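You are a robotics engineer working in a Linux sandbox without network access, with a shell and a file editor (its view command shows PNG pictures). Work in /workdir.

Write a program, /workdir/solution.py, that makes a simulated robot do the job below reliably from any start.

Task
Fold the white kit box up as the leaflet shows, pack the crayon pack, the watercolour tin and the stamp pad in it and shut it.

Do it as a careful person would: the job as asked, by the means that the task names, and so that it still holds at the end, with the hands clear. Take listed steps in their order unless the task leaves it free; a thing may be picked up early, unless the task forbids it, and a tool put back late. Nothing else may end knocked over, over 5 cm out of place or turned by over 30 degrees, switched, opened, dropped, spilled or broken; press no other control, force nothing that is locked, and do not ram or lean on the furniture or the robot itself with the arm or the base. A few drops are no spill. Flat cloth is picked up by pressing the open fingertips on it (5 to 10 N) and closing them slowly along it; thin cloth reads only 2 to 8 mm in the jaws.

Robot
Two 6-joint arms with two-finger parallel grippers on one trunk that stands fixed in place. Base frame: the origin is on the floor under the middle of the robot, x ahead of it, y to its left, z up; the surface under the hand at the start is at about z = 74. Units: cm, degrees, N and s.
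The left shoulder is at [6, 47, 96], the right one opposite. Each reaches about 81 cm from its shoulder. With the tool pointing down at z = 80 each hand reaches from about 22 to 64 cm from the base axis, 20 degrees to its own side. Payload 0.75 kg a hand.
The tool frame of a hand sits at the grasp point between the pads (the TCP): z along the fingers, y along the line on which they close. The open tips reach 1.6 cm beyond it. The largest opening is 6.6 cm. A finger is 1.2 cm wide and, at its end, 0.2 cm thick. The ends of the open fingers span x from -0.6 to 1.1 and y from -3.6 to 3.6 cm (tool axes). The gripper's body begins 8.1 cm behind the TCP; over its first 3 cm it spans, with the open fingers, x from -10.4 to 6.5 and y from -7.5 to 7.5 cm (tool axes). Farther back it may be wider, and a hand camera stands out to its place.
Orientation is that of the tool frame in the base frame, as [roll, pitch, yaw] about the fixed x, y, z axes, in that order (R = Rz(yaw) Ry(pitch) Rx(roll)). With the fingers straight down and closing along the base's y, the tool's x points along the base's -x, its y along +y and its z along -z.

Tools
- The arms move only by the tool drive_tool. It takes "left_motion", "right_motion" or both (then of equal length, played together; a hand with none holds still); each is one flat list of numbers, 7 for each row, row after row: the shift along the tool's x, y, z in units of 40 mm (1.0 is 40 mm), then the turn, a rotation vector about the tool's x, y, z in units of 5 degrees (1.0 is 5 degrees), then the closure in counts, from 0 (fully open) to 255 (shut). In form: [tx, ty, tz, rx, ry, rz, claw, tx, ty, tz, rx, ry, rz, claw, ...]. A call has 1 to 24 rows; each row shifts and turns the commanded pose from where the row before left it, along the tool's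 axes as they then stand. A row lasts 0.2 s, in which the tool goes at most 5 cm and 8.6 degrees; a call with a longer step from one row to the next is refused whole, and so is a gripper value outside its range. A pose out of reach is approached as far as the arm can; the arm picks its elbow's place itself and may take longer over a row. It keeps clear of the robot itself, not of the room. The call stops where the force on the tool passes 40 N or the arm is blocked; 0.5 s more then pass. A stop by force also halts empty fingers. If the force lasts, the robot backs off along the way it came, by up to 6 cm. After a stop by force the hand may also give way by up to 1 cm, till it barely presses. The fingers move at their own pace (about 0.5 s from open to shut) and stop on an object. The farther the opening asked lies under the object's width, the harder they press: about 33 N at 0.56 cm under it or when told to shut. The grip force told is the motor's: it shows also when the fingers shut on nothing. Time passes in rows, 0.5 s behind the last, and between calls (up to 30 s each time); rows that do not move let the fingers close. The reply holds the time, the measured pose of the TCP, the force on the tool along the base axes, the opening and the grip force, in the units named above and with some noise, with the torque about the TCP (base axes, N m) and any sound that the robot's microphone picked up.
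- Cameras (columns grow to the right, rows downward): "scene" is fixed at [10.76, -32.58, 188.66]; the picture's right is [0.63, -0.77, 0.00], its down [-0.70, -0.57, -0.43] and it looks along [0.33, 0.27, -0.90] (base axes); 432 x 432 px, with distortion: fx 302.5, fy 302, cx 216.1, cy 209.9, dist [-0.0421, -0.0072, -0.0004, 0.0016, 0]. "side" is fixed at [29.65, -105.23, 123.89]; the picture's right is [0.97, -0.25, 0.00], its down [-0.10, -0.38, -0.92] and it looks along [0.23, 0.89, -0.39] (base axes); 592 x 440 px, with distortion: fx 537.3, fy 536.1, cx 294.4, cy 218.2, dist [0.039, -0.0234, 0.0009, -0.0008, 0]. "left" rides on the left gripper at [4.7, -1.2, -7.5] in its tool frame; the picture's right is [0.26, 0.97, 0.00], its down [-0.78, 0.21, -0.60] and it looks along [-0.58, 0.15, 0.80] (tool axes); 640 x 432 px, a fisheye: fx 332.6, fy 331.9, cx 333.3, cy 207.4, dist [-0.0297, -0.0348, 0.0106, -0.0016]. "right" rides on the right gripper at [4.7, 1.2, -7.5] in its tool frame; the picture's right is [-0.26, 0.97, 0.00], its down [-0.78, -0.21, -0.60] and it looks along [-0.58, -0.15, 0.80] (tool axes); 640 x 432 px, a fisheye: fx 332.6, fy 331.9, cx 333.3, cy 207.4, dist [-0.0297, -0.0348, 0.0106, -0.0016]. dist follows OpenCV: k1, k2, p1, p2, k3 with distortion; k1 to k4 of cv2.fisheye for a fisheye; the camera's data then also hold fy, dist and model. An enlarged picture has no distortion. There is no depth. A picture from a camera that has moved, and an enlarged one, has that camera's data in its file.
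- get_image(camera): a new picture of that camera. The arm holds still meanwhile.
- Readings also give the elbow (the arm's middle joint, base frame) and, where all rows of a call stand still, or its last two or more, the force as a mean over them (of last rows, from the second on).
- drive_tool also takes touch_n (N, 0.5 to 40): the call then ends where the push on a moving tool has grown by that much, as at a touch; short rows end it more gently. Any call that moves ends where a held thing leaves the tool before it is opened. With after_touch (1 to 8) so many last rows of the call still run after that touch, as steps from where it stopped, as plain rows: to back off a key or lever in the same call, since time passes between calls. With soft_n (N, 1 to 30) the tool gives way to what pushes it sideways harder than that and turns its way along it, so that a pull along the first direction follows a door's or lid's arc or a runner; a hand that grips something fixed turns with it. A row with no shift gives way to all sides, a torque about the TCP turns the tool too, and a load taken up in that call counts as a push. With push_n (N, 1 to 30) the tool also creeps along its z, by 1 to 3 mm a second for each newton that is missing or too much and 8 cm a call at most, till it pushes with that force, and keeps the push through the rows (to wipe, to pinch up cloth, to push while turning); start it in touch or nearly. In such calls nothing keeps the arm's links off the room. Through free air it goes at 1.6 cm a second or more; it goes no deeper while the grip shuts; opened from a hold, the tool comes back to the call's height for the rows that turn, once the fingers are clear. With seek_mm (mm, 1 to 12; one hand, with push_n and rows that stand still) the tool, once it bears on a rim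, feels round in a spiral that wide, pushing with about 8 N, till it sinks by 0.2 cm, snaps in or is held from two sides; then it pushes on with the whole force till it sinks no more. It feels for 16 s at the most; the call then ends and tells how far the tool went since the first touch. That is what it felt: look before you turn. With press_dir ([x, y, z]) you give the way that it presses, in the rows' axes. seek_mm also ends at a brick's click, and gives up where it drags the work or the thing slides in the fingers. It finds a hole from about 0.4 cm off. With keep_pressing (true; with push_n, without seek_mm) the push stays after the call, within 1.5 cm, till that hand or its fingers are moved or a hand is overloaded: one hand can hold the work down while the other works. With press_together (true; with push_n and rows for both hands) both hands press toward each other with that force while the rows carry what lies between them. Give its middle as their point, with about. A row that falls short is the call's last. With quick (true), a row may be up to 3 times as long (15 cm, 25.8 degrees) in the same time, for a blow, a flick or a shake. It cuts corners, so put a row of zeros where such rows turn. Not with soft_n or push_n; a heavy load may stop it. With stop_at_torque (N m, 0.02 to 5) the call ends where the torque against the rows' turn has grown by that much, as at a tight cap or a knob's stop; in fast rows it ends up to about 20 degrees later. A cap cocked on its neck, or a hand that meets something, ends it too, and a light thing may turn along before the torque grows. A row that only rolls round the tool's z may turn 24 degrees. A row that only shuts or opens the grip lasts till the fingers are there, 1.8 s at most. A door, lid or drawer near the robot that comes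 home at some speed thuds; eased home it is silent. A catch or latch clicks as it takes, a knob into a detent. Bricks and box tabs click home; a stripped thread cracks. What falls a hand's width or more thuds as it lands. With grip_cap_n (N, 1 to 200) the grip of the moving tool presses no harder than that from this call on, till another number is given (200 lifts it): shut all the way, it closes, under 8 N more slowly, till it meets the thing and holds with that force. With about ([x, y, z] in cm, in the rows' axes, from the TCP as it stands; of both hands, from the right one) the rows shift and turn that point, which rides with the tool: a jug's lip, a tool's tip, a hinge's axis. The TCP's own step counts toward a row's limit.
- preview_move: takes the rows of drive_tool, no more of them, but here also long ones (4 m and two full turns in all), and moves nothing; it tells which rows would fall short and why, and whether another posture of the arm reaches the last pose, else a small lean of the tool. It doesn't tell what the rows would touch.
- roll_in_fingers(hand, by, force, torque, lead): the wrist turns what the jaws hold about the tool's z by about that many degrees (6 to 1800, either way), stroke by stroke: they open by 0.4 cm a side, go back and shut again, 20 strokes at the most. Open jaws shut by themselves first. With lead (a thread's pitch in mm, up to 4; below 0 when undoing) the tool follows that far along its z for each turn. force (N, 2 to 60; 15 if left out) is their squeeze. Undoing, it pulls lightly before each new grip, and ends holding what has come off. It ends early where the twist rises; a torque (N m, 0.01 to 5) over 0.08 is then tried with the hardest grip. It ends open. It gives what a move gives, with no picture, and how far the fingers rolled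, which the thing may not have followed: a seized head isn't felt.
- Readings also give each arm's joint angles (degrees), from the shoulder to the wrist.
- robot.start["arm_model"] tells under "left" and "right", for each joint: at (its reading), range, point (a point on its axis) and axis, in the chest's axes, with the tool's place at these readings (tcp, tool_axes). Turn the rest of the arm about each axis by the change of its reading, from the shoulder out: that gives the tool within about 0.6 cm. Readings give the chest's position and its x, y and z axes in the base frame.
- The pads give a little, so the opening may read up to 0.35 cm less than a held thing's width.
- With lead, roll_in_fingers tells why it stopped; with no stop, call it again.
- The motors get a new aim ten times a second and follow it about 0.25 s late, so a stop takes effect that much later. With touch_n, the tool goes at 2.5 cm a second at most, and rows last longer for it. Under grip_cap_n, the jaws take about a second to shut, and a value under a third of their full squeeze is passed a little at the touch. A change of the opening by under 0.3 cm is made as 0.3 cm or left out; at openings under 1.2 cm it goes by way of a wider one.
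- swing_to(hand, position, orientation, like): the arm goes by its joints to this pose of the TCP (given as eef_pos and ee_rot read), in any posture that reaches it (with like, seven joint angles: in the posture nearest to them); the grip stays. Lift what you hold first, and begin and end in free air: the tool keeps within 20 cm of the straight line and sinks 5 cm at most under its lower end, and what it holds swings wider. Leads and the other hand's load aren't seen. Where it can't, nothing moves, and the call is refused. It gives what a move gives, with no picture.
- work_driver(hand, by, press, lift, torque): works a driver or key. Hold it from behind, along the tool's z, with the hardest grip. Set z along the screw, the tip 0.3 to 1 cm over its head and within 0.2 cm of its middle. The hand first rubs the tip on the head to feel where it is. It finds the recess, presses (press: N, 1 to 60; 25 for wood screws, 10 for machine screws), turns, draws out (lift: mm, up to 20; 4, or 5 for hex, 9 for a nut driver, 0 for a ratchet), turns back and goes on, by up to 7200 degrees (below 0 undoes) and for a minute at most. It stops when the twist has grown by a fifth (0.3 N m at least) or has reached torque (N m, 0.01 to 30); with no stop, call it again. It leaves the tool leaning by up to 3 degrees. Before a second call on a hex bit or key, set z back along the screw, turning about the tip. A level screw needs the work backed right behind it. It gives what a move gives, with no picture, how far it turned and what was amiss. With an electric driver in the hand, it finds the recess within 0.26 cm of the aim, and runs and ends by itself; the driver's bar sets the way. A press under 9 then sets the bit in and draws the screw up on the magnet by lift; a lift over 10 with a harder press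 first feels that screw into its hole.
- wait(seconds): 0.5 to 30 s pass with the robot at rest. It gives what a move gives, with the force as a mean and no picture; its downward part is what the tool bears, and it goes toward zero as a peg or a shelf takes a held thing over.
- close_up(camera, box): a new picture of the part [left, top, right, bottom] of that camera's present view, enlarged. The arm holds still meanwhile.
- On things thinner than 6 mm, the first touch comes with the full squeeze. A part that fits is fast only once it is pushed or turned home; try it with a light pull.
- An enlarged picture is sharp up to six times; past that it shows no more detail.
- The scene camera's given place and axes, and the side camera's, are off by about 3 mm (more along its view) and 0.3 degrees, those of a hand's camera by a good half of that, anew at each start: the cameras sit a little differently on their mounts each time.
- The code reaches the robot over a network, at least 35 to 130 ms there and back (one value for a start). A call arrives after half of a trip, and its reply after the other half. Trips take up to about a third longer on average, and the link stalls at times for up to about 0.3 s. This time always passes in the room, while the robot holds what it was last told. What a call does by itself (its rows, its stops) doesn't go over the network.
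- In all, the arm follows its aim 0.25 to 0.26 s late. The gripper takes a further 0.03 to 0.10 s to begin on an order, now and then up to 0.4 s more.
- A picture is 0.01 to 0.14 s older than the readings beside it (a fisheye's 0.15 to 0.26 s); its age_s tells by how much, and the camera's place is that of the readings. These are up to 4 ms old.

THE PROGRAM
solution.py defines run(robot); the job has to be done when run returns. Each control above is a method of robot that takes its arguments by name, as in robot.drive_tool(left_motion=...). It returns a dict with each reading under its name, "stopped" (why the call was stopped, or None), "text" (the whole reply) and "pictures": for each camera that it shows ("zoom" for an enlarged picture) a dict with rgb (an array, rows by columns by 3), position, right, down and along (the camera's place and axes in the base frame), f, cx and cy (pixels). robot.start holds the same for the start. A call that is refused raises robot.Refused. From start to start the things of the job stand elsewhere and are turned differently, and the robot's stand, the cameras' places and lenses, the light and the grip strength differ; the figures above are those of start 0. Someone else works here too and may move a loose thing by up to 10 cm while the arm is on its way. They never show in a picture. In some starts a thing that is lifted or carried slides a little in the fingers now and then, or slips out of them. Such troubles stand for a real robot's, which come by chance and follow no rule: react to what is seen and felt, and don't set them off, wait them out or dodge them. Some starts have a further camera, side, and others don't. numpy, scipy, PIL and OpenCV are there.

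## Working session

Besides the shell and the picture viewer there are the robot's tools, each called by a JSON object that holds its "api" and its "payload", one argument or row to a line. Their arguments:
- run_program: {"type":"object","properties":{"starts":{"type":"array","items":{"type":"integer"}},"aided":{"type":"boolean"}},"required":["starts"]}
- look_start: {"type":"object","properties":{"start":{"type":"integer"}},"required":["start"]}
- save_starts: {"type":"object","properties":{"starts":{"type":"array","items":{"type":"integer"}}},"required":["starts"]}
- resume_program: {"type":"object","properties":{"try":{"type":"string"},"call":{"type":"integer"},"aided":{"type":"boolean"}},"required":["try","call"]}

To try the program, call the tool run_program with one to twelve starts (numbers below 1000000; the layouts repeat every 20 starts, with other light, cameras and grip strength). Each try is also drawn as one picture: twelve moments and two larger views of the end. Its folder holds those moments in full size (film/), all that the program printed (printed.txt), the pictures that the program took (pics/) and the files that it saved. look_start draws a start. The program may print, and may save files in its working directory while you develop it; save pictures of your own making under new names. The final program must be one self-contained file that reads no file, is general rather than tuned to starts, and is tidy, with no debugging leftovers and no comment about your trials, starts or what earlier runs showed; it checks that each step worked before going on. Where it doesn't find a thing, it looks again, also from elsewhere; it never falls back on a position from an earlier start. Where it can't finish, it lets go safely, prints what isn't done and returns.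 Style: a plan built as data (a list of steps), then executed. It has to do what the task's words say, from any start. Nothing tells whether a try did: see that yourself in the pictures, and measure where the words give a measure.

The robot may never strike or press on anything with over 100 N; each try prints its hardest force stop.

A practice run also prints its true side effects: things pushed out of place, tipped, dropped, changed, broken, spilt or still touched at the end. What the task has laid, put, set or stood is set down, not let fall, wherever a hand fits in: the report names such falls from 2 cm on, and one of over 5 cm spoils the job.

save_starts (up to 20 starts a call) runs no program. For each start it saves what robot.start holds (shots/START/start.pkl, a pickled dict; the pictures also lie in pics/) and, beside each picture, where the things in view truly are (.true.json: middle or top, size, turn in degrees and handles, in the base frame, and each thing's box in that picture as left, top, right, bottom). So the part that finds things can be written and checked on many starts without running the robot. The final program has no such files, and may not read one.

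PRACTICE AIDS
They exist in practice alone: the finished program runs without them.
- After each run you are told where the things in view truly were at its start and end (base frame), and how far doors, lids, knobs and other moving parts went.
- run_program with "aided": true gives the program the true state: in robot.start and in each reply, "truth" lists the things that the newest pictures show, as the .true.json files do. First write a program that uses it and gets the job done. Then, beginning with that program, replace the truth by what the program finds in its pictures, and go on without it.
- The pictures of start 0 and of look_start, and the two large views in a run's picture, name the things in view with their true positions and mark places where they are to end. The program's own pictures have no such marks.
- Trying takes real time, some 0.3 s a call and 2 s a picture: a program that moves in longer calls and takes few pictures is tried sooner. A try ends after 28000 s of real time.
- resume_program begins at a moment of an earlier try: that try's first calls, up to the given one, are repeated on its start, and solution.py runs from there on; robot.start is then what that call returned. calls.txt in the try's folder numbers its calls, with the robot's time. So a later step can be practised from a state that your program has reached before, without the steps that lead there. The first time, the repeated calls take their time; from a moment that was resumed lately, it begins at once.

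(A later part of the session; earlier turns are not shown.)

```bash
cd /workdir; sed -n 320,440p src/e_steps.py; cat src/f_plan.py
```

```text
            yield Grip(hand, wall, (12.6 * side_of(wall), 0), 90 + 90 * side_of(wall) + skew, face)


def bring(job, place, tolerance):
    """Slide the box to a place, in as many goes as the arms' reach makes necessary."""
    for _ in range(5):
        box = job.box
        if distance_to(box, place) < tolerance:
            return
        for share in (1.0, 0.6, 0.35):
            stop = box.toward(box.placed(*place), share).place
            grip = first_easy(handles(box), lambda grip: grip_ease(grip, box, sliding(box, stop)), 0.9)
            if not grip:
                raise Setback("the box has nothing to be taken by")
            if grip_ease(grip, box, sliding(box, stop)) > 0.5:
                break
        job.park([other_hand(grip.hand)])
        job.carry(sliding(job.take([grip], lambda box: sliding(box, stop), opening=3.2), stop))
        job.release([grip.hand])
        job.park([grip.hand])
        job.see(hands=HANDS)
    raise Setback("the box cannot be brought to its place")


def crease_back(job, tip_at, leave_at):
    """Tip the tray while the back wall is held down, so that the lid comes to stand off the table."""
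    def tipping(box):
        return [tipped_back(box.folded(back=0, lid=0, inner=min(box.angles["inner"], 92 - box.angles["top"] - degrees)), degrees)
                for degrees in np.linspace(0, 84, 9)[1:]]

    box = job.take([Grip(LEFT, "inner", (-5, 16.2), -68, -1)],
                   lambda box: sliding(box, tip_at) + tipping(box.placed(*tip_at)), opening=3.2)
    job.carry(sliding(box, tip_at))
    job.hold_down(RIGHT, (0, -13, CARD), aim(60, 55), 10)
    box = job.see()
    box = box.placed(*box.place)
    job.carry(tipping(box))
    job.arms.wait(3)
    job.carry(tipping(box)[-2:3:-1])
    job.park([RIGHT])
    job.carry(tipping(box)[3::-1] + sliding(box.folded(back=13, inner=72), leave_at))
    job.release([LEFT])
    job.box = job.box.folded(inner=52)


def hold_base(job):
    if not job.arms.arm[RIGHT].force:
        job.hold_down(RIGHT, (0, -1, CARD), aim(60, 66, 180), 13)


def raise_front(job, fold_at):
    """Crease the front wall by the handle, while the right hand holds the base down."""
    def raising(box):
        half, up = box.folded(front=45, inner=48), box.folded(front=87, inner=14)
        return box.until(half, 4) + half.until(up, 4)

    job.park([RIGHT])
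    box = job.take([Grip(LEFT, "inner", (4, 16.1), -90, -1)],
                   lambda box: sliding(box, fold_at) + raising(box.placed(*fold_at)), opening=3.2)
    job.carry(sliding(box, fold_at))
    hold_base(job)
    job.carry(raising(job.see()), pace=2.0)
    job.arms.wait(2)
    job.carry(job.box.until(job.box.folded(front=30, inner=78), 4), pace=2.0)
    job.arms.wait(2)
    job.carry([job.box.folded(front=44, inner=48)], pace=2.0)
    job.release([LEFT], depth=5.0)


def rolled(box, front, slope):
    """The box with its front wall at an angle, and the inner wall sloping down from that by so much."""
    return box.folded(front=front, inner=180 + slope - front - box.angles["top"])


def tip_height(job, hand):
    return job.box.local(job.arms.reached(hand).tip)[2]


def rock_inner_wall(job):
    """Press on the inner wall and rock it across the ears; tell whether the side walls have come upright."""
    arms = job.arms
    for _ in range(7):
        arms.bear({LEFT: 16})
        arms.wait(2.5)
        box = job.see(rolled(job.box, job.box.angles["front"], np.interp(tip_height(job, LEFT), [4.5, 7.0], [26, -10])), [LEFT])
        if max(box.angles["near"], box.angles["far"]) > 88 and tip_height(job, LEFT) < 5.7:
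            return True
        stroke = 0.4 if box.angles["front"] > 81 else -0.4
        if not 4.2 < box.local(arms.reached(LEFT).tip)[1] + stroke < 6.8:
            break
        arms.go(LEFT, arms.pose(LEFT).shifted(box.direction(0, stroke)))
    return False


def push_inner_wall(job):
    """The left fingertips raise the front wall by the inner wall, and press this down on the ears.

    The ears stand too high as long as the side walls lean out. These right themselves only while the
    inner wall slides across the ears, so it lands on them with the front wall not yet upright.
    """
    arms = job.arms

    def finger(box):
        return tool_at(box.point("inner", 6.0, 18.1, -CARD / 2), aim(box.heading - 108, 44), 0.0, UNDERSIDE)

    def rolling(box):
        slope = sum(box.angles[name] for name in ("front", "top", "inner")) - 180
        stages = [rolled(box, front, max(slope, angle)) for front, angle in ((59, -58), (68, -32), (71, -10))]
        return [finger(box).shifted(-2.5 * box.frame("inner")[0][:, 2]), *map(finger, (box, *stages))]

    for _ in range(4):
        job.approach({LEFT: rolling})
        arms.go(LEFT, *rolling(job.box)[1:], pace=0.9)
        job.box = job.box.folded(front=75, top=8)
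        if rock_inner_wall(job):
            return
        arms.lift([LEFT], 1.5)
        sprung = job.box.folded(front=50, top=5, inner=68, near=80, far=80)
        arms.go(LEFT, *rolling(sprung)[-2::-1], pace=1.5)
        job.see(sprung, [LEFT])
    raise Setback("the inner wall does not go down")


# ---------------------------------------------------------------- the plan

# A step begins with the box at its place (x, y, heading) and is over when `done` holds.
Step = namedtuple("Step", "name place action settings done")
TRIES = 4
PACKING_PLACE = (38.5, 2, 2)


def at_least(**limits):
    return lambda job: all(job.box.angles[name.replace("_", " ")] >= limit for name, limit in limits.items())


def packing(goods, spot):
    """The step that ends with one of the goods on its spot, lengthwise along v and under the walls' rim."""
    def done(job):
        lying, room = job.lying.get(goods), [goods.size[1] / 2 + 1.7, goods.size[0] / 2 + 2.0, 4.8 - spot[2]]
        return bool(lying) and (np.abs(job.box.local(lying.points()) - spot) < room).all()

    return Step(f"pack the {goods.name}", PACKING_PLACE, pack, dict(goods=goods, spot=spot), done)


PLAN = [
    Step("crease the inner wall as a handle", None, make_handle,
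         dict(overhang_at=(36, -4, 25), bend_at=(39, -2, 10)), at_least(inner=35)),
    Step("raise the near side wall", (39, -2, 10), raise_side,
         dict(wall="near", heading=5, tilt=38, tilt_at=(41, -6, 10), fold_at=(39, -17, 0), leave_at=(40.5, -13, 10)),
         at_least(near=70)),
    Step("raise the far side wall", (40.5, -13, 10), raise_side,
         dict(wall="far", heading=163, tilt=68, tilt_at=(40.5, -13, 10), fold_at=(34.5, -20, 30), leave_at=(36, -4, 20)),
         at_least(far=70)),
    Step("fold in the first two ears", (36, -4, 20), fold_ears,
         dict(grips=[ear_grip(LEFT, "far front ear", 190, -1), ear_grip(RIGHT, "near back ear", 0, 1)],
              fold_at=(35, 1, 26), leave_at=(35.5, 1.5, -16)),
         at_least(far_front_ear=58, near_back_ear=72)),
    Step("fold in the other two ears", (35.5, 1.5, -16), fold_ears,
         dict(grips=[ear_grip(LEFT, "near front ear", 5, -1), ear_grip(RIGHT, "far back ear", 175, 1)],
              fold_at=(36.5, -7.4, -21), leave_at=(39, -5, -24)),
         at_least(near_front_ear=58, far_back_ear=72)),
    Step("crease the back wall", (39, -5, -24), crease_back,
         dict(tip_at=(40.5, -2, -35), leave_at=(37.5, -3, -24)), at_least(back=7)),
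    Step("raise the front wall", (37.5, -3, -24), raise_front, dict(fold_at=(38, -2, 12)), at_least(front=25)),
    Step("roll the inner wall over", (38, -2, 12), roll_over, {}, lambda job: job.box.latched),
    Step("raise the lid", (38, -1, 12), raise_lid, dict(hold_at=(40.5, 3.5, -10), leave_at=(39.5, -18.5, -27)), at_least(lid=12)),
    Step("fold the far wing", (39.5, -18.5, -27), fold_lid_edge,
         dict(grip=Grip(RIGHT, "far wing", (11.4, -21.5), 131, -1, 10), fold_at=(42, -15, -4), leave_at=(40, -15, -8)),
         at_least(far_wing=52)),
    Step("fold the flap", (40, -15, -8), fold_lid_edge,
         dict(grip=Grip(RIGHT, "flap", (-1, -31.2), 86, 1), fold_at=(40.5, -10, 10), leave_at=(40, -6.5, 27)),
         at_least(flap=50)),
    Step("fold the near wing", (40, -6.5, 27), fold_lid_edge,
         dict(grip=Grip(RIGHT, "near wing", (-11.4, -22.2), 31, 1, 10), fold_at=(39, -5, 31), leave_at=PACKING_PLACE),
         at_least(near_wing=52)),
    Step("flatten the wings", PACKING_PLACE, flatten_wings, {}, at_least(near_wing=86, far_wing=86)),
    Step("square the near back ear", (40, 1, -3), square_ear, dict(ear="near back ear"), at_least(near_back_ear=84)),
    Step("square the far back ear", (38, -3, -18), square_ear, dict(ear="far back ear"), at_least(far_back_ear=84)),
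    packing(TIN, (3.45, 0, 0.14)),
    packing(CRAYONS, (-3.45, 0, 0.14)),
    packing(PAD, (0, 0, 1.85)),
    Step("shut the lid", PACKING_PLACE, shut_lid, {}, lambda job: job.box.angles["back"] > 78 and lid_angle(job.box) > 84),
]


def let_go(job):
    """Set the box down if it is held, open the jaws and draw the hands clear, as far as each can be done."""
    arms = job.arms

    def set_down():
        if job.grips:
            job.carry(job.box.until(job.box.placed(*job.box.place, 0.2), 4))

    def draw_back(hand):
        arms.arm[hand].force = 0.0
        pose = arms.reached(hand)
        if pose.p[2] < TABLE + 20:
            holding = hand in job.grips or pose.opening > arms.arm[hand].opening + 0.15
            arms.go(hand, pose.opened(min(OPEN, pose.opening + 2.5 * holding)).shifted(Z * 0.3), grip_cap_n=200)
            arms.go(hand, arms.pose(hand).backed(6).shifted(Z * 2))

    for move, *hand in ((set_down,), (draw_back, RIGHT), (draw_back, LEFT), (job.park, [RIGHT]), (job.park, [LEFT])):
        try:
            move(*hand)
        except Setback as setback:
            print(f"letting go: {setback}")
    sprung = {grip.panel: SET * job.box.angles[grip.panel] for grip in job.grips.values() if job.box.angles[grip.panel] > 95}
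    job.box, job.grips = job.box.placed(*job.box.place).folded(sprung), {}


def carry_out(job, step):
    for attempt in range(TRIES):
        if step.done(job):
            return True
        try:
            if step.place:
                bring(job, step.place, 2.5 if attempt else 4.5)
            step.action(job, **step.settings)
            job.see(hands=HANDS)
        except Setback as setback:
            print(f"{step.name}: {setback}")
            let_go(job)
            job.search(lambda: job.see(hands=HANDS))
    return step.done(job)


def start(job):
    job.search(lambda: job.see(lost=True))


def run(robot):
    job, remaining = Job(robot), list(PLAN)
    try:
        start(job)
        while remaining and carry_out(job, remaining[0]):
            remaining.pop(0)
    except Setback as setback:
        print(setback)
    if remaining:
        let_go(job)
        print("Not done:", "; ".join(step.name for step in remaining))
    else:
        print("The box is folded, packed and shut.")
```

```bash
cd /workdir; cat src/d_arms.py; cat dev/peek.py
```

```text
# ---------------------------------------------------------------- the arms

STIFFNESS = np.array([0.75, 4.0, 4.2, 2.0, 3.0, 2.0])  # N m for each degree that a joint trails
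LOAD_STEP = 4.0  # by how much a pressing force grows in one row
PARKED = {LEFT: tool_at([31, 28, 96], aim(-62, 58), OPEN), RIGHT: tool_at([28, -36, 99], aim(55, 60), OPEN)}
ASIDE = {LEFT: tool_at([40, 47, 101], aim(-70, 48), OPEN), RIGHT: tool_at([38, -48, 103], aim(65, 48), OPEN)}


def other_hand(hand):
    return LEFT if hand == RIGHT else RIGHT


def play_limits(q):
    """How far each joint's aim must lead, moving backward and forward, to overcome its friction."""
    shoulder = np.interp(q[1], [-10, 20, 60], [1.65, 2.35, 2.7])
    return np.array([-0.18, -shoulder, -0.85, -0.2, -0.3, -0.2]), np.array([0.22, 0.0, 0.0, 0.2, 0.2, 0.2])


def track_ease(track):
    """How well a track of joint angles keeps off the limits and the singular postures; 1 is ample."""
    if track is None:
        return -9.0
    return min(np.minimum(track - JOINT_MIN, JOINT_MAX - track).min() / 10, (np.abs(track[:, 4]).min() - 4) / 18,
               (track[:, 2].min() - ELBOW_BEND - 8) / 15)


def best_posture(hand, way):
    """The ease of a way and the joint angles at its start from which it is easiest."""
    options = [(min(track_ease(follow(hand, way, q)), 1.0) - 0.3 * (q[4] < 0), q) for q in postures(hand, way[0])]
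    return max(options, key=lambda option: option[0], default=(-9.0, None))


def way_ease(hand, way, boxes=(), zones=KEEP_OUT):
    """How comfortable a way is, given the box's state at each of its poses; 1 is ample, 0 too tight."""
    ease = best_posture(hand, way)[0]
    if ease > -1:
        ease = min(ease, *(room_gap(hand_points(hand, pose), zones) / 1.5 for pose in way),
                   *(hand_points(hand, pose, BODY_ONLY)[:, 2].min() - TABLE for pose in way),
                   *(hand_gap(hand, pose, box.points(), BODY_ONLY) for pose, box in zip(way, boxes)))
    return ease


class Arm:
    """What is asked of one arm, and what has been sent to get it there."""

    def __init__(self, hand):
        self.hand = hand
        self.q = np.zeros(6)       # the joint readings that are wanted
        self.opening = OPEN
        self.error = np.zeros(6)   # true joint angles less their readings, as its camera tells
        self.force = 0.0           # the force that the tool is to press down with
        self.load = 0.0            # the part of it that has been taken up
        self.strain = np.zeros(6)  # the wanted angles plus the deflection that gives this load
        self.play = np.zeros(6)
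        self.sent = None

    @property
    def pose(self):
        return Pose(*forward(self.hand, self.q + self.error)[:2], self.opening)

    def row(self, q, opening):
        """The row of drive_tool that brings the readings to q in spite of friction and load."""
        q, self.load = np.clip(q, JOINT_MIN + 1, JOINT_MAX - 1), min(self.force, self.load + LOAD_STEP)
        strain = q - jacobian(self.hand, q)[2] * self.load / STIFFNESS if self.load else q
        self.play = np.clip(self.play + 5 * (strain - self.strain), *play_limits(q))
        self.q, self.opening, self.strain = q, opening, strain
        place, axes = forward(self.hand, strain + self.play)[:2]
        shift, turn = self.sent.R.T @ (place - self.sent.p), to_rotvec(self.sent.R.T @ axes)
        share = min(1.0, 4.9 / (np.linalg.norm(shift) + 1e-9), np.radians(8.5) / (np.linalg.norm(turn) + 1e-9))
        self.sent = self.sent.toward(Pose(place, axes, opening), share)
        return [*(shift * share / 4), *(np.degrees(turn) * share / 5), 255 * (1 - np.clip(opening / OPEN, 0, 1))]


class Arms:
    """Moves the hands through true poses and keeps the robot's latest readings."""

    def __init__(self, robot):
        self.robot, self.readings = robot, robot.start
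        self.arm = {hand: Arm(hand) for hand in HANDS}
        self.clicks = 0
        for hand in HANDS:
            self.arm[hand].opening = self.width(hand)
            self.accept_readings(hand)

    def call(self, tool, **arguments):
        try:
            self.readings = getattr(self.robot, tool)(**arguments)
        except self.robot.Refused as refusal:
            raise Setback(f"{tool} was refused: {refusal}") from refusal
        self.clicks += str(self.readings.get("heard")).count("click")
        return self.readings

    def pose(self, hand):
        return self.arm[hand].pose

    def width(self, hand):
        return self.readings[f"{hand}_width"]

    def read_pose(self, hand):
        axes = Rotation.from_euler("xyz", self.readings[f"{hand}_ee_rot"], degrees=True).as_matrix()
        return Pose(np.array(self.readings[f"{hand}_eef_pos"]), axes, self.width(hand))

    def read_joints(self, hand):
        q = np.delete(self.readings[f"{hand}_joint angles"], 2)
        exact = follow(hand, [self.read_pose(hand)], q) if abs(q[4]) > 8 else None
        return q if exact is None else exact[0]

    def reached(self, hand):
        """The true pose that the readings stand for."""
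        return Pose(*forward(hand, self.read_joints(hand) + self.arm[hand].error)[:2], self.width(hand))

    def accept_readings(self, hand):
        """Go on from where the arm is, as the robot does after a stop."""
        arm = self.arm[hand]
        arm.q = arm.strain = self.read_joints(hand)
        arm.sent, arm.play, arm.force, arm.load = self.read_pose(hand), np.zeros(6), 0.0, 0.0

    def accept_posture(self, hand):
        """Near its singular posture the wrist may have turned over; then plan on from the posture it is in."""
        arm, read = self.arm[hand], self.read_joints(hand)
        if np.abs(read - arm.q)[3:].max() > 60:
            choices = [read + wrap(q - read) for q in postures(hand, Pose(*forward(hand, arm.q)[:2], 0))]
            arm.q = arm.strain = min(choices, key=lambda q: np.abs(q - read).sum(), default=read)

    def play(self, tracks, **options):
        """Send tracks of (joint readings, opening) to one arm or, in step, to both."""
        while any(tracks.values()):
            rows = {f"{hand}_motion": [float(x) for q, opening in track[:24] for x in self.arm[hand].row(q, opening)]
                    for hand, track in tracks.items()}
            reply = self.call("drive_tool", **rows, **options)
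            stopped, done = reply["stopped"] or "", 24
            if "held thing left" in stopped:
                # A springy panel gives this report too, so the steps judge by the jaws' width.
                row = re.search(r"row (\d+)", stopped)
                count = len(next(iter(tracks.values())))
                done = min(int(row.group(1)) - 1 if row else 23, count - 1)
                for hand, arm in self.arm.items():
                    arm.sent = self.read_pose(hand)
                    tracks.setdefault(hand, [(arm.q, arm.opening)] * count)
            elif stopped:
                for hand in HANDS:
                    self.accept_readings(hand)
                raise Setback(stopped.split("(the readings")[0])
            elif "out of reach" in reply["text"]:
                # The call ends with the row that fell short; after a near miss the others still follow.
                short = re.search(r"row (\d+):.*short by ([\d.]+) cm and ([\d.]+) deg", reply["text"])
                if not short or float(short[2]) > 1.2 or float(short[3]) > 9:
                    for hand in tracks:
                        self.accept_readings(hand)
                    raise Setback("a pose is out of reach")
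                done = int(short[1])
                for hand in tracks:
                    arm = self.arm[hand]
                    arm.sent = Pose(*forward(hand, self.read_joints(hand) + arm.strain - arm.q + arm.play)[:2], arm.opening)
            tracks = {hand: track[done:] for hand, track in tracks.items()}
        for hand in tracks:
            self.accept_posture(hand)

    def move(self, ways, pace=2.8, **options):
        """Take one hand, or both in step, through lists of poses, `pace` cm in each row."""
        tracks = {hand: [] for hand in ways}
        last = {hand: self.pose(hand) for hand in ways}
        joints = {hand: self.arm[hand].q + self.arm[hand].error for hand in ways}
        for goals in zip(*ways.values()):
            goals = dict(zip(ways, goals))
            length = max(max(np.linalg.norm(goal.p - last[hand].p) / pace,
                             angle_between(last[hand].R, goal.R) / min(6.0, 3 * pace)) for hand, goal in goals.items())
            count = max(1, int(np.ceil(length - 1e-3)))
            for count in (count, 2 * count, 4 * count):
                legs = {hand: [last[hand].toward(goal, (i + 1) / count) for i in range(count)]
                        for hand, goal in goals.items()}
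                angles = {hand: follow(hand, leg, joints[hand]) for hand, leg in legs.items()}
                for hand, q in angles.items():
                    if q is None or (q < JOINT_MIN - 8).any() or (q > JOINT_MAX + 8).any():
                        raise Setback(f"a way is beyond the {hand} arm's joints")
                if max(np.abs(np.diff([joints[hand], *q], axis=0)).max() for hand, q in angles.items()) < 18:
                    break
            for hand, leg in legs.items():
                tracks[hand] += [(q - self.arm[hand].error, pose.opening) for q, pose in zip(angles[hand], leg)]
                last[hand], joints[hand] = leg[-1], angles[hand][-1]
        self.play(tracks, **options)

    def go(self, hand, *way, **options):
        self.move({hand: way}, **options)

    def settle(self, goals):
        """Bring free hands to their poses, and make good what the readings show to be missing."""
        self.move({hand: [goal] for hand, goal in goals.items()}, pace=2.0)
        missing = {hand: goal.tip - self.reached(hand).tip for hand, goal in goals.items()}
        if max(np.linalg.norm(miss) for miss in missing.values()) > 0.25:
            self.move({hand: [goals[hand].shifted(np.clip(miss, -1, 1))] for hand, miss in missing.items()})

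    def jaws(self, hands, opening, **options):
        self.play({hand: [(self.arm[hand].q, opening)] * 2 for hand in hands}, **options)

    def wait(self, seconds):
        self.call("wait", seconds=seconds)

    def bear(self, forces):
        """Press down with these forces from the height at which the tools now stand."""
        ways, rows = {}, 1 + int(max(0, *(force - self.arm[hand].load for hand, force in forces.items())) / LOAD_STEP)
        for hand, force in forces.items():
            self.arm[hand].force = force
            ways[hand] = [self.pose(hand).shifted(Z * (self.reached(hand).tip - self.pose(hand).tip)[2])] * rows
        self.move(ways)

    def press(self, goals, force):
        """Land with the fingertips at the goals and keep pressing down there."""
        self.move({hand: [goal.shifted(Z * 1.5)] for hand, goal in goals.items()})
        self.move({hand: [goal] for hand, goal in goals.items()}, pace=0.8)
        for _ in range(4):
            before = [self.reached(hand).tip[2] for hand in goals]
            self.bear(dict.fromkeys(goals, force))
            if max(height - self.reached(hand).tip[2] for hand, height in zip(goals, before)) < 0.15:
                break

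    def lift(self, hands, height):
        """Stop pressing and rise straight up."""
        for hand in hands:
            self.arm[hand].force = 0.0
        self.move({hand: [self.reached(hand).opened(self.arm[hand].opening).shifted(Z * up) for up in (0.2, height)]
                   for hand in hands}, pace=2.0)

    def swing(self, hand, q):
        """Go to the joint readings q by swing_to, which also fixes the commanded pose outright."""
        arm = self.arm[hand]
        place, axes = forward(hand, q)[:2]
        reply = self.call("swing_to", hand=hand, position=place.tolist(), like=np.insert(q, 2, 0).tolist(),
                          orientation=Rotation.from_matrix(axes).as_euler("xyz", degrees=True).tolist())
        self.accept_readings(hand)
        if reply["stopped"]:
            raise Setback(reply["stopped"])
        arm.sent, arm.play = Pose(place, axes, arm.opening), np.clip(q - arm.q, *play_limits(q))

    def free_gap(self, hand, pose, cloud):
        """Room round a travelling hand: to the table, the keep-out zones, the box and the other arm."""
        points = hand_points(hand, pose)
        return min(room_gap(points), points[:, 2].min() - TABLE, hand_gap(hand, pose, cloud),
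                   arms_gap({hand: pose, other_hand(hand): self.pose(other_hand(hand))}) - 1.5)

    def travel(self, hand, goal, box, q=None):
        """Go through free air to a pose, by the joints, over the box if need be."""
        arm, cloud = self.arm[hand], box.points()
        if arm.force:
            self.lift([hand], 7)
        start = arm.q + arm.error
        q = best_posture(hand, [goal])[1] if q is None else q
        if q is None:
            raise Setback("a pose is out of reach")
        if start[4] * q[4] < 0:
            high = PARKED[hand].shifted(Z * 8)
            before, after = postures(hand, high)[::1 if start[4] > 0 else -1]
            before, after = (np.clip(joints, JOINT_MIN + 40, JOINT_MAX - 40) for joints in (before, after))
            self.travel(hand, Pose(*forward(hand, before)[:2], goal.opening), box, before)
            self.swing(hand, after)
            start = arm.q + arm.error
        here = arm.pose
        needed = min(2.5, *(self.free_gap(hand, pose.opened(goal.opening), cloud) - 0.3 for pose in (here, goal)))
        best = (-99, None)
        for rise, back in ((0, 0), (5, 0), (5, 4), (10, 0), (10, 4), (16, 0), (16, 4), (24, 0)):
            top = max(here.p[2], goal.p[2]) + rise
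            vias = [follow(hand, [pose.backed(back).shifted(Z * min(top - pose.p[2], rise + 8))], joints)
                    for pose, joints in ((here, start), (goal, q))] if rise else []
            stops = [start, *(via[0] for via in vias if track_ease(via) > 0), q]
            track = np.vstack([np.linspace(a, b, 2 + int(max(
                np.abs(b - a).sum() / 11, np.abs(b - a).max() / 5.5,
                np.linalg.norm(forward(hand, a)[0] - forward(hand, b)[0]) / 2.6)))[1:] for a, b in zip(stops, stops[1:])])
            gap = min(self.free_gap(hand, Pose(*forward(hand, joints)[:2], goal.opening), cloud) for joints in track[::2])
            best = max(best, (gap, track), key=lambda option: option[0])
            if gap >= needed:
                break
        if best[0] < min(needed, 0.0) - 0.5:
            raise Setback(f"no free way for the {hand} hand")
        self.play({hand: [(joints - arm.error, goal.opening) for joints in best[1]]})

    def park(self, hand, box):
        if np.linalg.norm(self.pose(hand).p - PARKED[hand].p) > 3 or angle_between(self.pose(hand).R, PARKED[hand].R) > 20:
            self.travel(hand, PARKED[hand], box)
            self.swing(hand, self.arm[hand].q)

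# ---- truth after every wait (and jaws) in chosen functions
PEEK_IN = ('straddle_wall', 'press_home', 'rock_inner_wall')
PEEK_NAMES = ('front', 'top', 'inner', 'near', 'far', 'near front ear', 'far front ear')
def peek(arms, tag):
    spy = arms.robot; job = JOB[0]
    if type(spy.robot).__name__ == 'Fake': return
    keep = arms.readings; spy.fresh = []
    if 15 <= STATE['step'] <= 17:
        g = PLAN[STATE['step']].settings['goods']; before = np.array(spy.truth[g.name]['centre'])
        if tag == 'jaws': spy.get_image(camera='left'); spy.shots = []
        return print(f'  ~{spy.n} {tag} moved', np.round(spy.truth[g.name]['centre'] - before, 1), 'e', np.round(arms.reached(LEFT).tip - arms.pose(LEFT).tip, 1), f'z {arms.reached(LEFT).tip[2]:.1f} w{arms.width(LEFT)}', np.round(arms.readings['left_force']), flush=True)
    job.eyes.view('scene', job.box.points(), None); job.eyes.view('side', job.box.points(), None)
    t = from_truth(spy.truth, spy.fresh, job.box) or job.box; spy.shots = []
    tilt = np.degrees(np.arcsin(t.axes[2, :2]))
    if STATE['step'] == 18:
        return print(f'  ~{spy.n} {tag}', ' '.join(f'{SHORT[k]}={t.angles[k]:.0f}' for k in ('back', 'lid', 'flap', *WINGS, *BACK_EARS)), 'L', np.round(t.local(arms.reached(LEFT).tip), 1), 'e', np.round(arms.reached(LEFT).tip - arms.pose(LEFT).tip, 1), np.round(arms.readings['left_force']), flush=True)
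    if STATE['step'] > 7:
        return print(f'  ~{spy.n} {tag}', ' '.join(f'{SHORT[k]}={t.angles[k]:.0f}' for k in ('back', 'lid', 'flap', *WINGS)), f'th {t.heading:.0f}', 'R in lid', np.round(t.local(arms.reached(RIGHT).tip, 'lid'), 1), np.round(arms.readings['right_force']), flush=True)
    print(f'  ~{spy.n} {tag}', ' '.join(f'{t.angles[k]:.0f}' for k in PEEK_NAMES), f'd{np.round(t.axes.T @ (t.middle - job.box.middle), 1)[:2]}', f'up{np.round(tilt)}' if abs(tilt).max() > 2 else '',
          *(f"{h[0].upper()} {' '.join(f'{x:.1f}' for x in t.local(arms.reached(h).tip))} w{arms.width(h):.1f} F{arms.readings[h + '_force'][2]:.0f}" for h in HANDS if hand_gap(h, arms.reached(h), t.points()) < 1.5), flush=True)
JOB = [None]
_init = Job.__init__
def init(job, robot): _init(job, robot); JOB[0] = job
Job.__init__ = init
def peeking(name):
    old = getattr(Arms, name)
    def new(arms, *a, **k):
        old(arms, *a, **k); caller = sys._getframe(1).f_code.co_name
        if (caller, name) in PEEKS and a[:1] != (3,): peek(arms, name)
    setattr(Arms, name, new)
PEEKS = {('flatten_wings', 'wait'), ('straddle_wall', 'jaws'), ('pack', 'jaws'), ('shut_lid', 'go')}
for name in ('go', 'wait', 'jaws'): peeking(name)
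```

```bash
cd /workdir; for s in 0 1 3 4 5 6 10; do echo "-- $s"; grep "~.* wait" runs/091_start$s/out.txt; done; echo; cat dev/T.py | head -40; cat dev/P.sh
```

```text
-- 0
  ~558 wait back=20 lid=-0 flap=57 NW=166 FW=63 th 3 R in lid [ -6.4 -22.4   0.9] [0. 2. 3.]
  ~576 wait back=20 lid=-0 flap=57 NW=98 FW=151 th 3 R in lid [  5.3 -22.2   1.7] [ 5.  1. -1.]
-- 1
  ~591 wait back=20 lid=-0 flap=58 NW=167 FW=62 th 3 R in lid [ -5.4 -22.1   1.2] [-0.  1.  6.]
  ~609 wait back=20 lid=-0 flap=58 NW=99 FW=157 th 3 R in lid [  6.  -22.3   1.7] [ 7.  2. -1.]
-- 3
  ~542 wait back=20 lid=-0 flap=57 NW=166 FW=64 th 2 R in lid [ -6.5 -22.7   1. ] [0. 1. 5.]
  ~560 wait back=20 lid=-0 flap=57 NW=98 FW=157 th 2 R in lid [  5.  -22.8   1.5] [7. 2. 0.]
-- 4
  ~521 wait back=20 lid=-0 flap=57 NW=172 FW=64 th 2 R in lid [ -5.8 -22.2   0.8] [0. 3. 9.]
  ~539 wait back=20 lid=-0 flap=57 NW=102 FW=163 th 2 R in lid [  5.6 -22.5   1.4] [5. 1. 1.]
-- 5
  ~541 wait back=18 lid=-0 flap=58 NW=163 FW=64 th 3 R in lid [ -6.5 -22.1   1.1] [-0.  2.  5.]
  ~559 wait back=18 lid=-0 flap=58 NW=96 FW=159 th 3 R in lid [  5.1 -22.3   1.7] [ 6.  2. -1.]
-- 6
  ~548 wait back=20 lid=-0 flap=57 NW=165 FW=63 th 2 R in lid [ -5.9 -22.1   1.2] [0. 2. 6.]
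  ~566 wait back=20 lid=-0 flap=57 NW=97 FW=155 th 2 R in lid [  5.8 -22.2   1.7] [ 8.  3. -3.]
-- 10
  ~584 wait back=21 lid=-0 flap=56 NW=168 FW=63 th 3 R in lid [ -6.1 -22.6   0.7] [1. 3. 6.]
  ~602 wait back=21 lid=-0 flap=56 NW=99 FW=146 th 3 R in lid [  5.3 -22.8   1.6] [ 8.  2. -2.]
  ~641 wait back=22 lid=-0 flap=56 NW=99 FW=153 th 3 R in lid [  5.3 -22.7   1.2] [3. 2. 2.]

"""compact table: python3 dev/T.py RUN_START STEP 'front,top,...' [every]"""
import sys,pickle,glob,importlib.util,numpy as np
spec=importlib.util.spec_from_file_location('sol','/workdir/solution.py'); S=importlib.util.module_from_spec(spec); spec.loader.exec_module(S)
np.set_printoptions(suppress=True,linewidth=200,precision=1)
LONG={v:k for k,v in S.SHORT.items()}
def load(name):
    r,s=name.split('_'); return pickle.load(open(glob.glob(f'/workdir/runs/{r}_start{s}')[0]+'/log.pkl','rb'))
def B(p): return p and S.Box(*p)
def tool(e,h): return S.Pose(*S.forward(h,e['joints'][h]+e['error'][h])[:2],e['readings'][h+'_width'])
if __name__=='__main__':
    names=sys.argv[3].split(','); lo,hi=(map(int,sys.argv[4].split('-')) if len(sys.argv)>4 else (0,9999))
    for name in sys.argv[1].split(','):
        print('##',name,' '.join(names)); last=None
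        for e in load(name):
            if e['step']!=int(sys.argv[2]) or e['caller']=='find' or not lo<=e['n']<=hi: continue
            t,f=B(e['true']) or B(e['found']),B(e['found'])
            s=' '.join(f"{t.angles[LONG[k]]:.0f}"+(f"({f.angles[LONG[k]]:.0f})" if abs(f.angles[LONG[k]]-t.angles[LONG[k]])>7 else '') for k in names)
            hs=''
            for h in S.HANDS:
                p=tool(e,h)
                if S.hand_gap(h,p,t.points())<1.5: hs+=f" {h[0].upper()}{' '.join(f'{x:.1f}' for x in t.local(p.tip))}"+(f" w{p.opening:.1f}" if p.opening>0.05 else '')
            tilt=np.degrees(np.arcsin(t.axes[2,:2]))
            line=f"{e['caller'][:4]} {s} |{hs}"+(f" up{np.round(tilt).astype(int)}" if abs(tilt).max()>2 else '')
            if line!=last: print(e['n'],line)
            last=line
#!/bin/bash
# peek lines + messages of runs
for d in "$@"; do echo "## $d"; grep -v -e '^\[' -e '^== mark' $d/out.txt | awk '/^==/{h=$0;next}{if(h){print h;h=""};print}' | cut -c1-150; done
```

```bash
cd /workdir; python3 dev/T.py 091_2 7 'front,top,inner,near,far' | cut -c1-200 | head -90
```

```text
## 091_2 front top inner near far
318 appr 38 4 42 75 80 | R-0.5 -0.5 0.3
325 rock 72 11 88 77 80 | L5.7 6.3 6.8 R-0.5 -0.6 0.3
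331 rock 84 11 91 82 81 | L5.6 5.9 6.2 R-0.5 -0.6 0.3
337 rock 82 11 95 83 82 | L5.5 6.2 6.0 R-0.5 -0.6 0.3
343 rock 82 11 97 84 82 | L5.4 6.7 6.2 R-0.5 -0.6 0.3
349 rock 81 11 98 85 83 | L5.4 7.2 6.3 R-0.5 -0.6 0.3
354 push 45 4 55 81 81 | L5.5 11.9 9.6 R-0.5 -0.6 0.3
358 appr 45 4 55 81 81 | R-0.5 -0.6 0.3
365 rock 71 10 97 82 82 | L5.4 6.3 6.4 R-0.5 -0.6 0.3
371 rock 76 12 110 90(81) 90 | L5.0 5.7 5.4 R-0.5 -0.6 0.3
378 appr 79 12 112 90 90 | L4.9 5.7 4.9
384 stra 77 10 111 89 89 | L5.1 2.4 4.9 R-5.5 5.8 6.3 w4.9
418 <lam 49 4 74 81 81 |
423 appr 49 4 74 81 81 |
430 take 49 4 74 81 81 | L9.4 0.1 2.9 w0.2
440 brin 49 4 74 80 81 |
445 appr 49 4 74 81 81 |
453 appr 49 4 74 81 81 | R-0.9 -0.7 0.3
460 rock 63 7 102 83 82 | L5.6 6.4 6.4 R-0.9 -0.7 0.2
466 rock 68 9 111 90(81) 91 | L5.3 5.7 5.6 R-0.9 -0.7 0.3
473 appr 70 9 111 90 91 | L5.0 5.8 5.3
479 stra 70 9 111 90 91 | L5.0 5.8 5.3 R-5.8 8.4 6.3 w4.9
513 <lam 49 4 74 80 81 |
518 appr 49 4 74 81 81 |
526 appr 49 4 74 81 81 | R-0.6 -0.3 0.3
533 rock 64 7 102 83 83 | L5.8 6.5 6.4 R-0.6 -0.3 0.3
539 rock 69 9 111 90(82) 90 | L5.5 5.9 5.7 R-0.6 -0.3 0.3
546 appr 71 9 111 90 90 | L5.4 5.9 5.3
552 stra 71 9 111 90 90 | L5.4 5.9 5.3 R-5.8 8.8 6.8 w4.9
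586 <lam 49 4 74 81 81 |
591 appr 49 4 74 81 81 |
598 take 49 4 74 80 81 | L9.5 0.2 3.1 w0.2
608 brin 49 4 74 80 81 |
613 appr 49 4 74 80 81 |
621 appr 48 4 74 80 81 | R-0.7 -0.5 0.3
628 rock 62 6 103 82 82 | L5.7 6.5 6.4 R-0.7 -0.5 0.2
634 rock 69 9 111 91(82) 91 | L5.5 5.9 5.6 R-0.7 -0.5 0.3
641 appr 71 9 111 91 91 | L5.3 5.9 5.3
647 stra 71 9 111 91 91 | L5.3 6.0 5.3 R-5.9 8.8 6.6 w4.9
681 <lam 49 4 77 80 81 |
```

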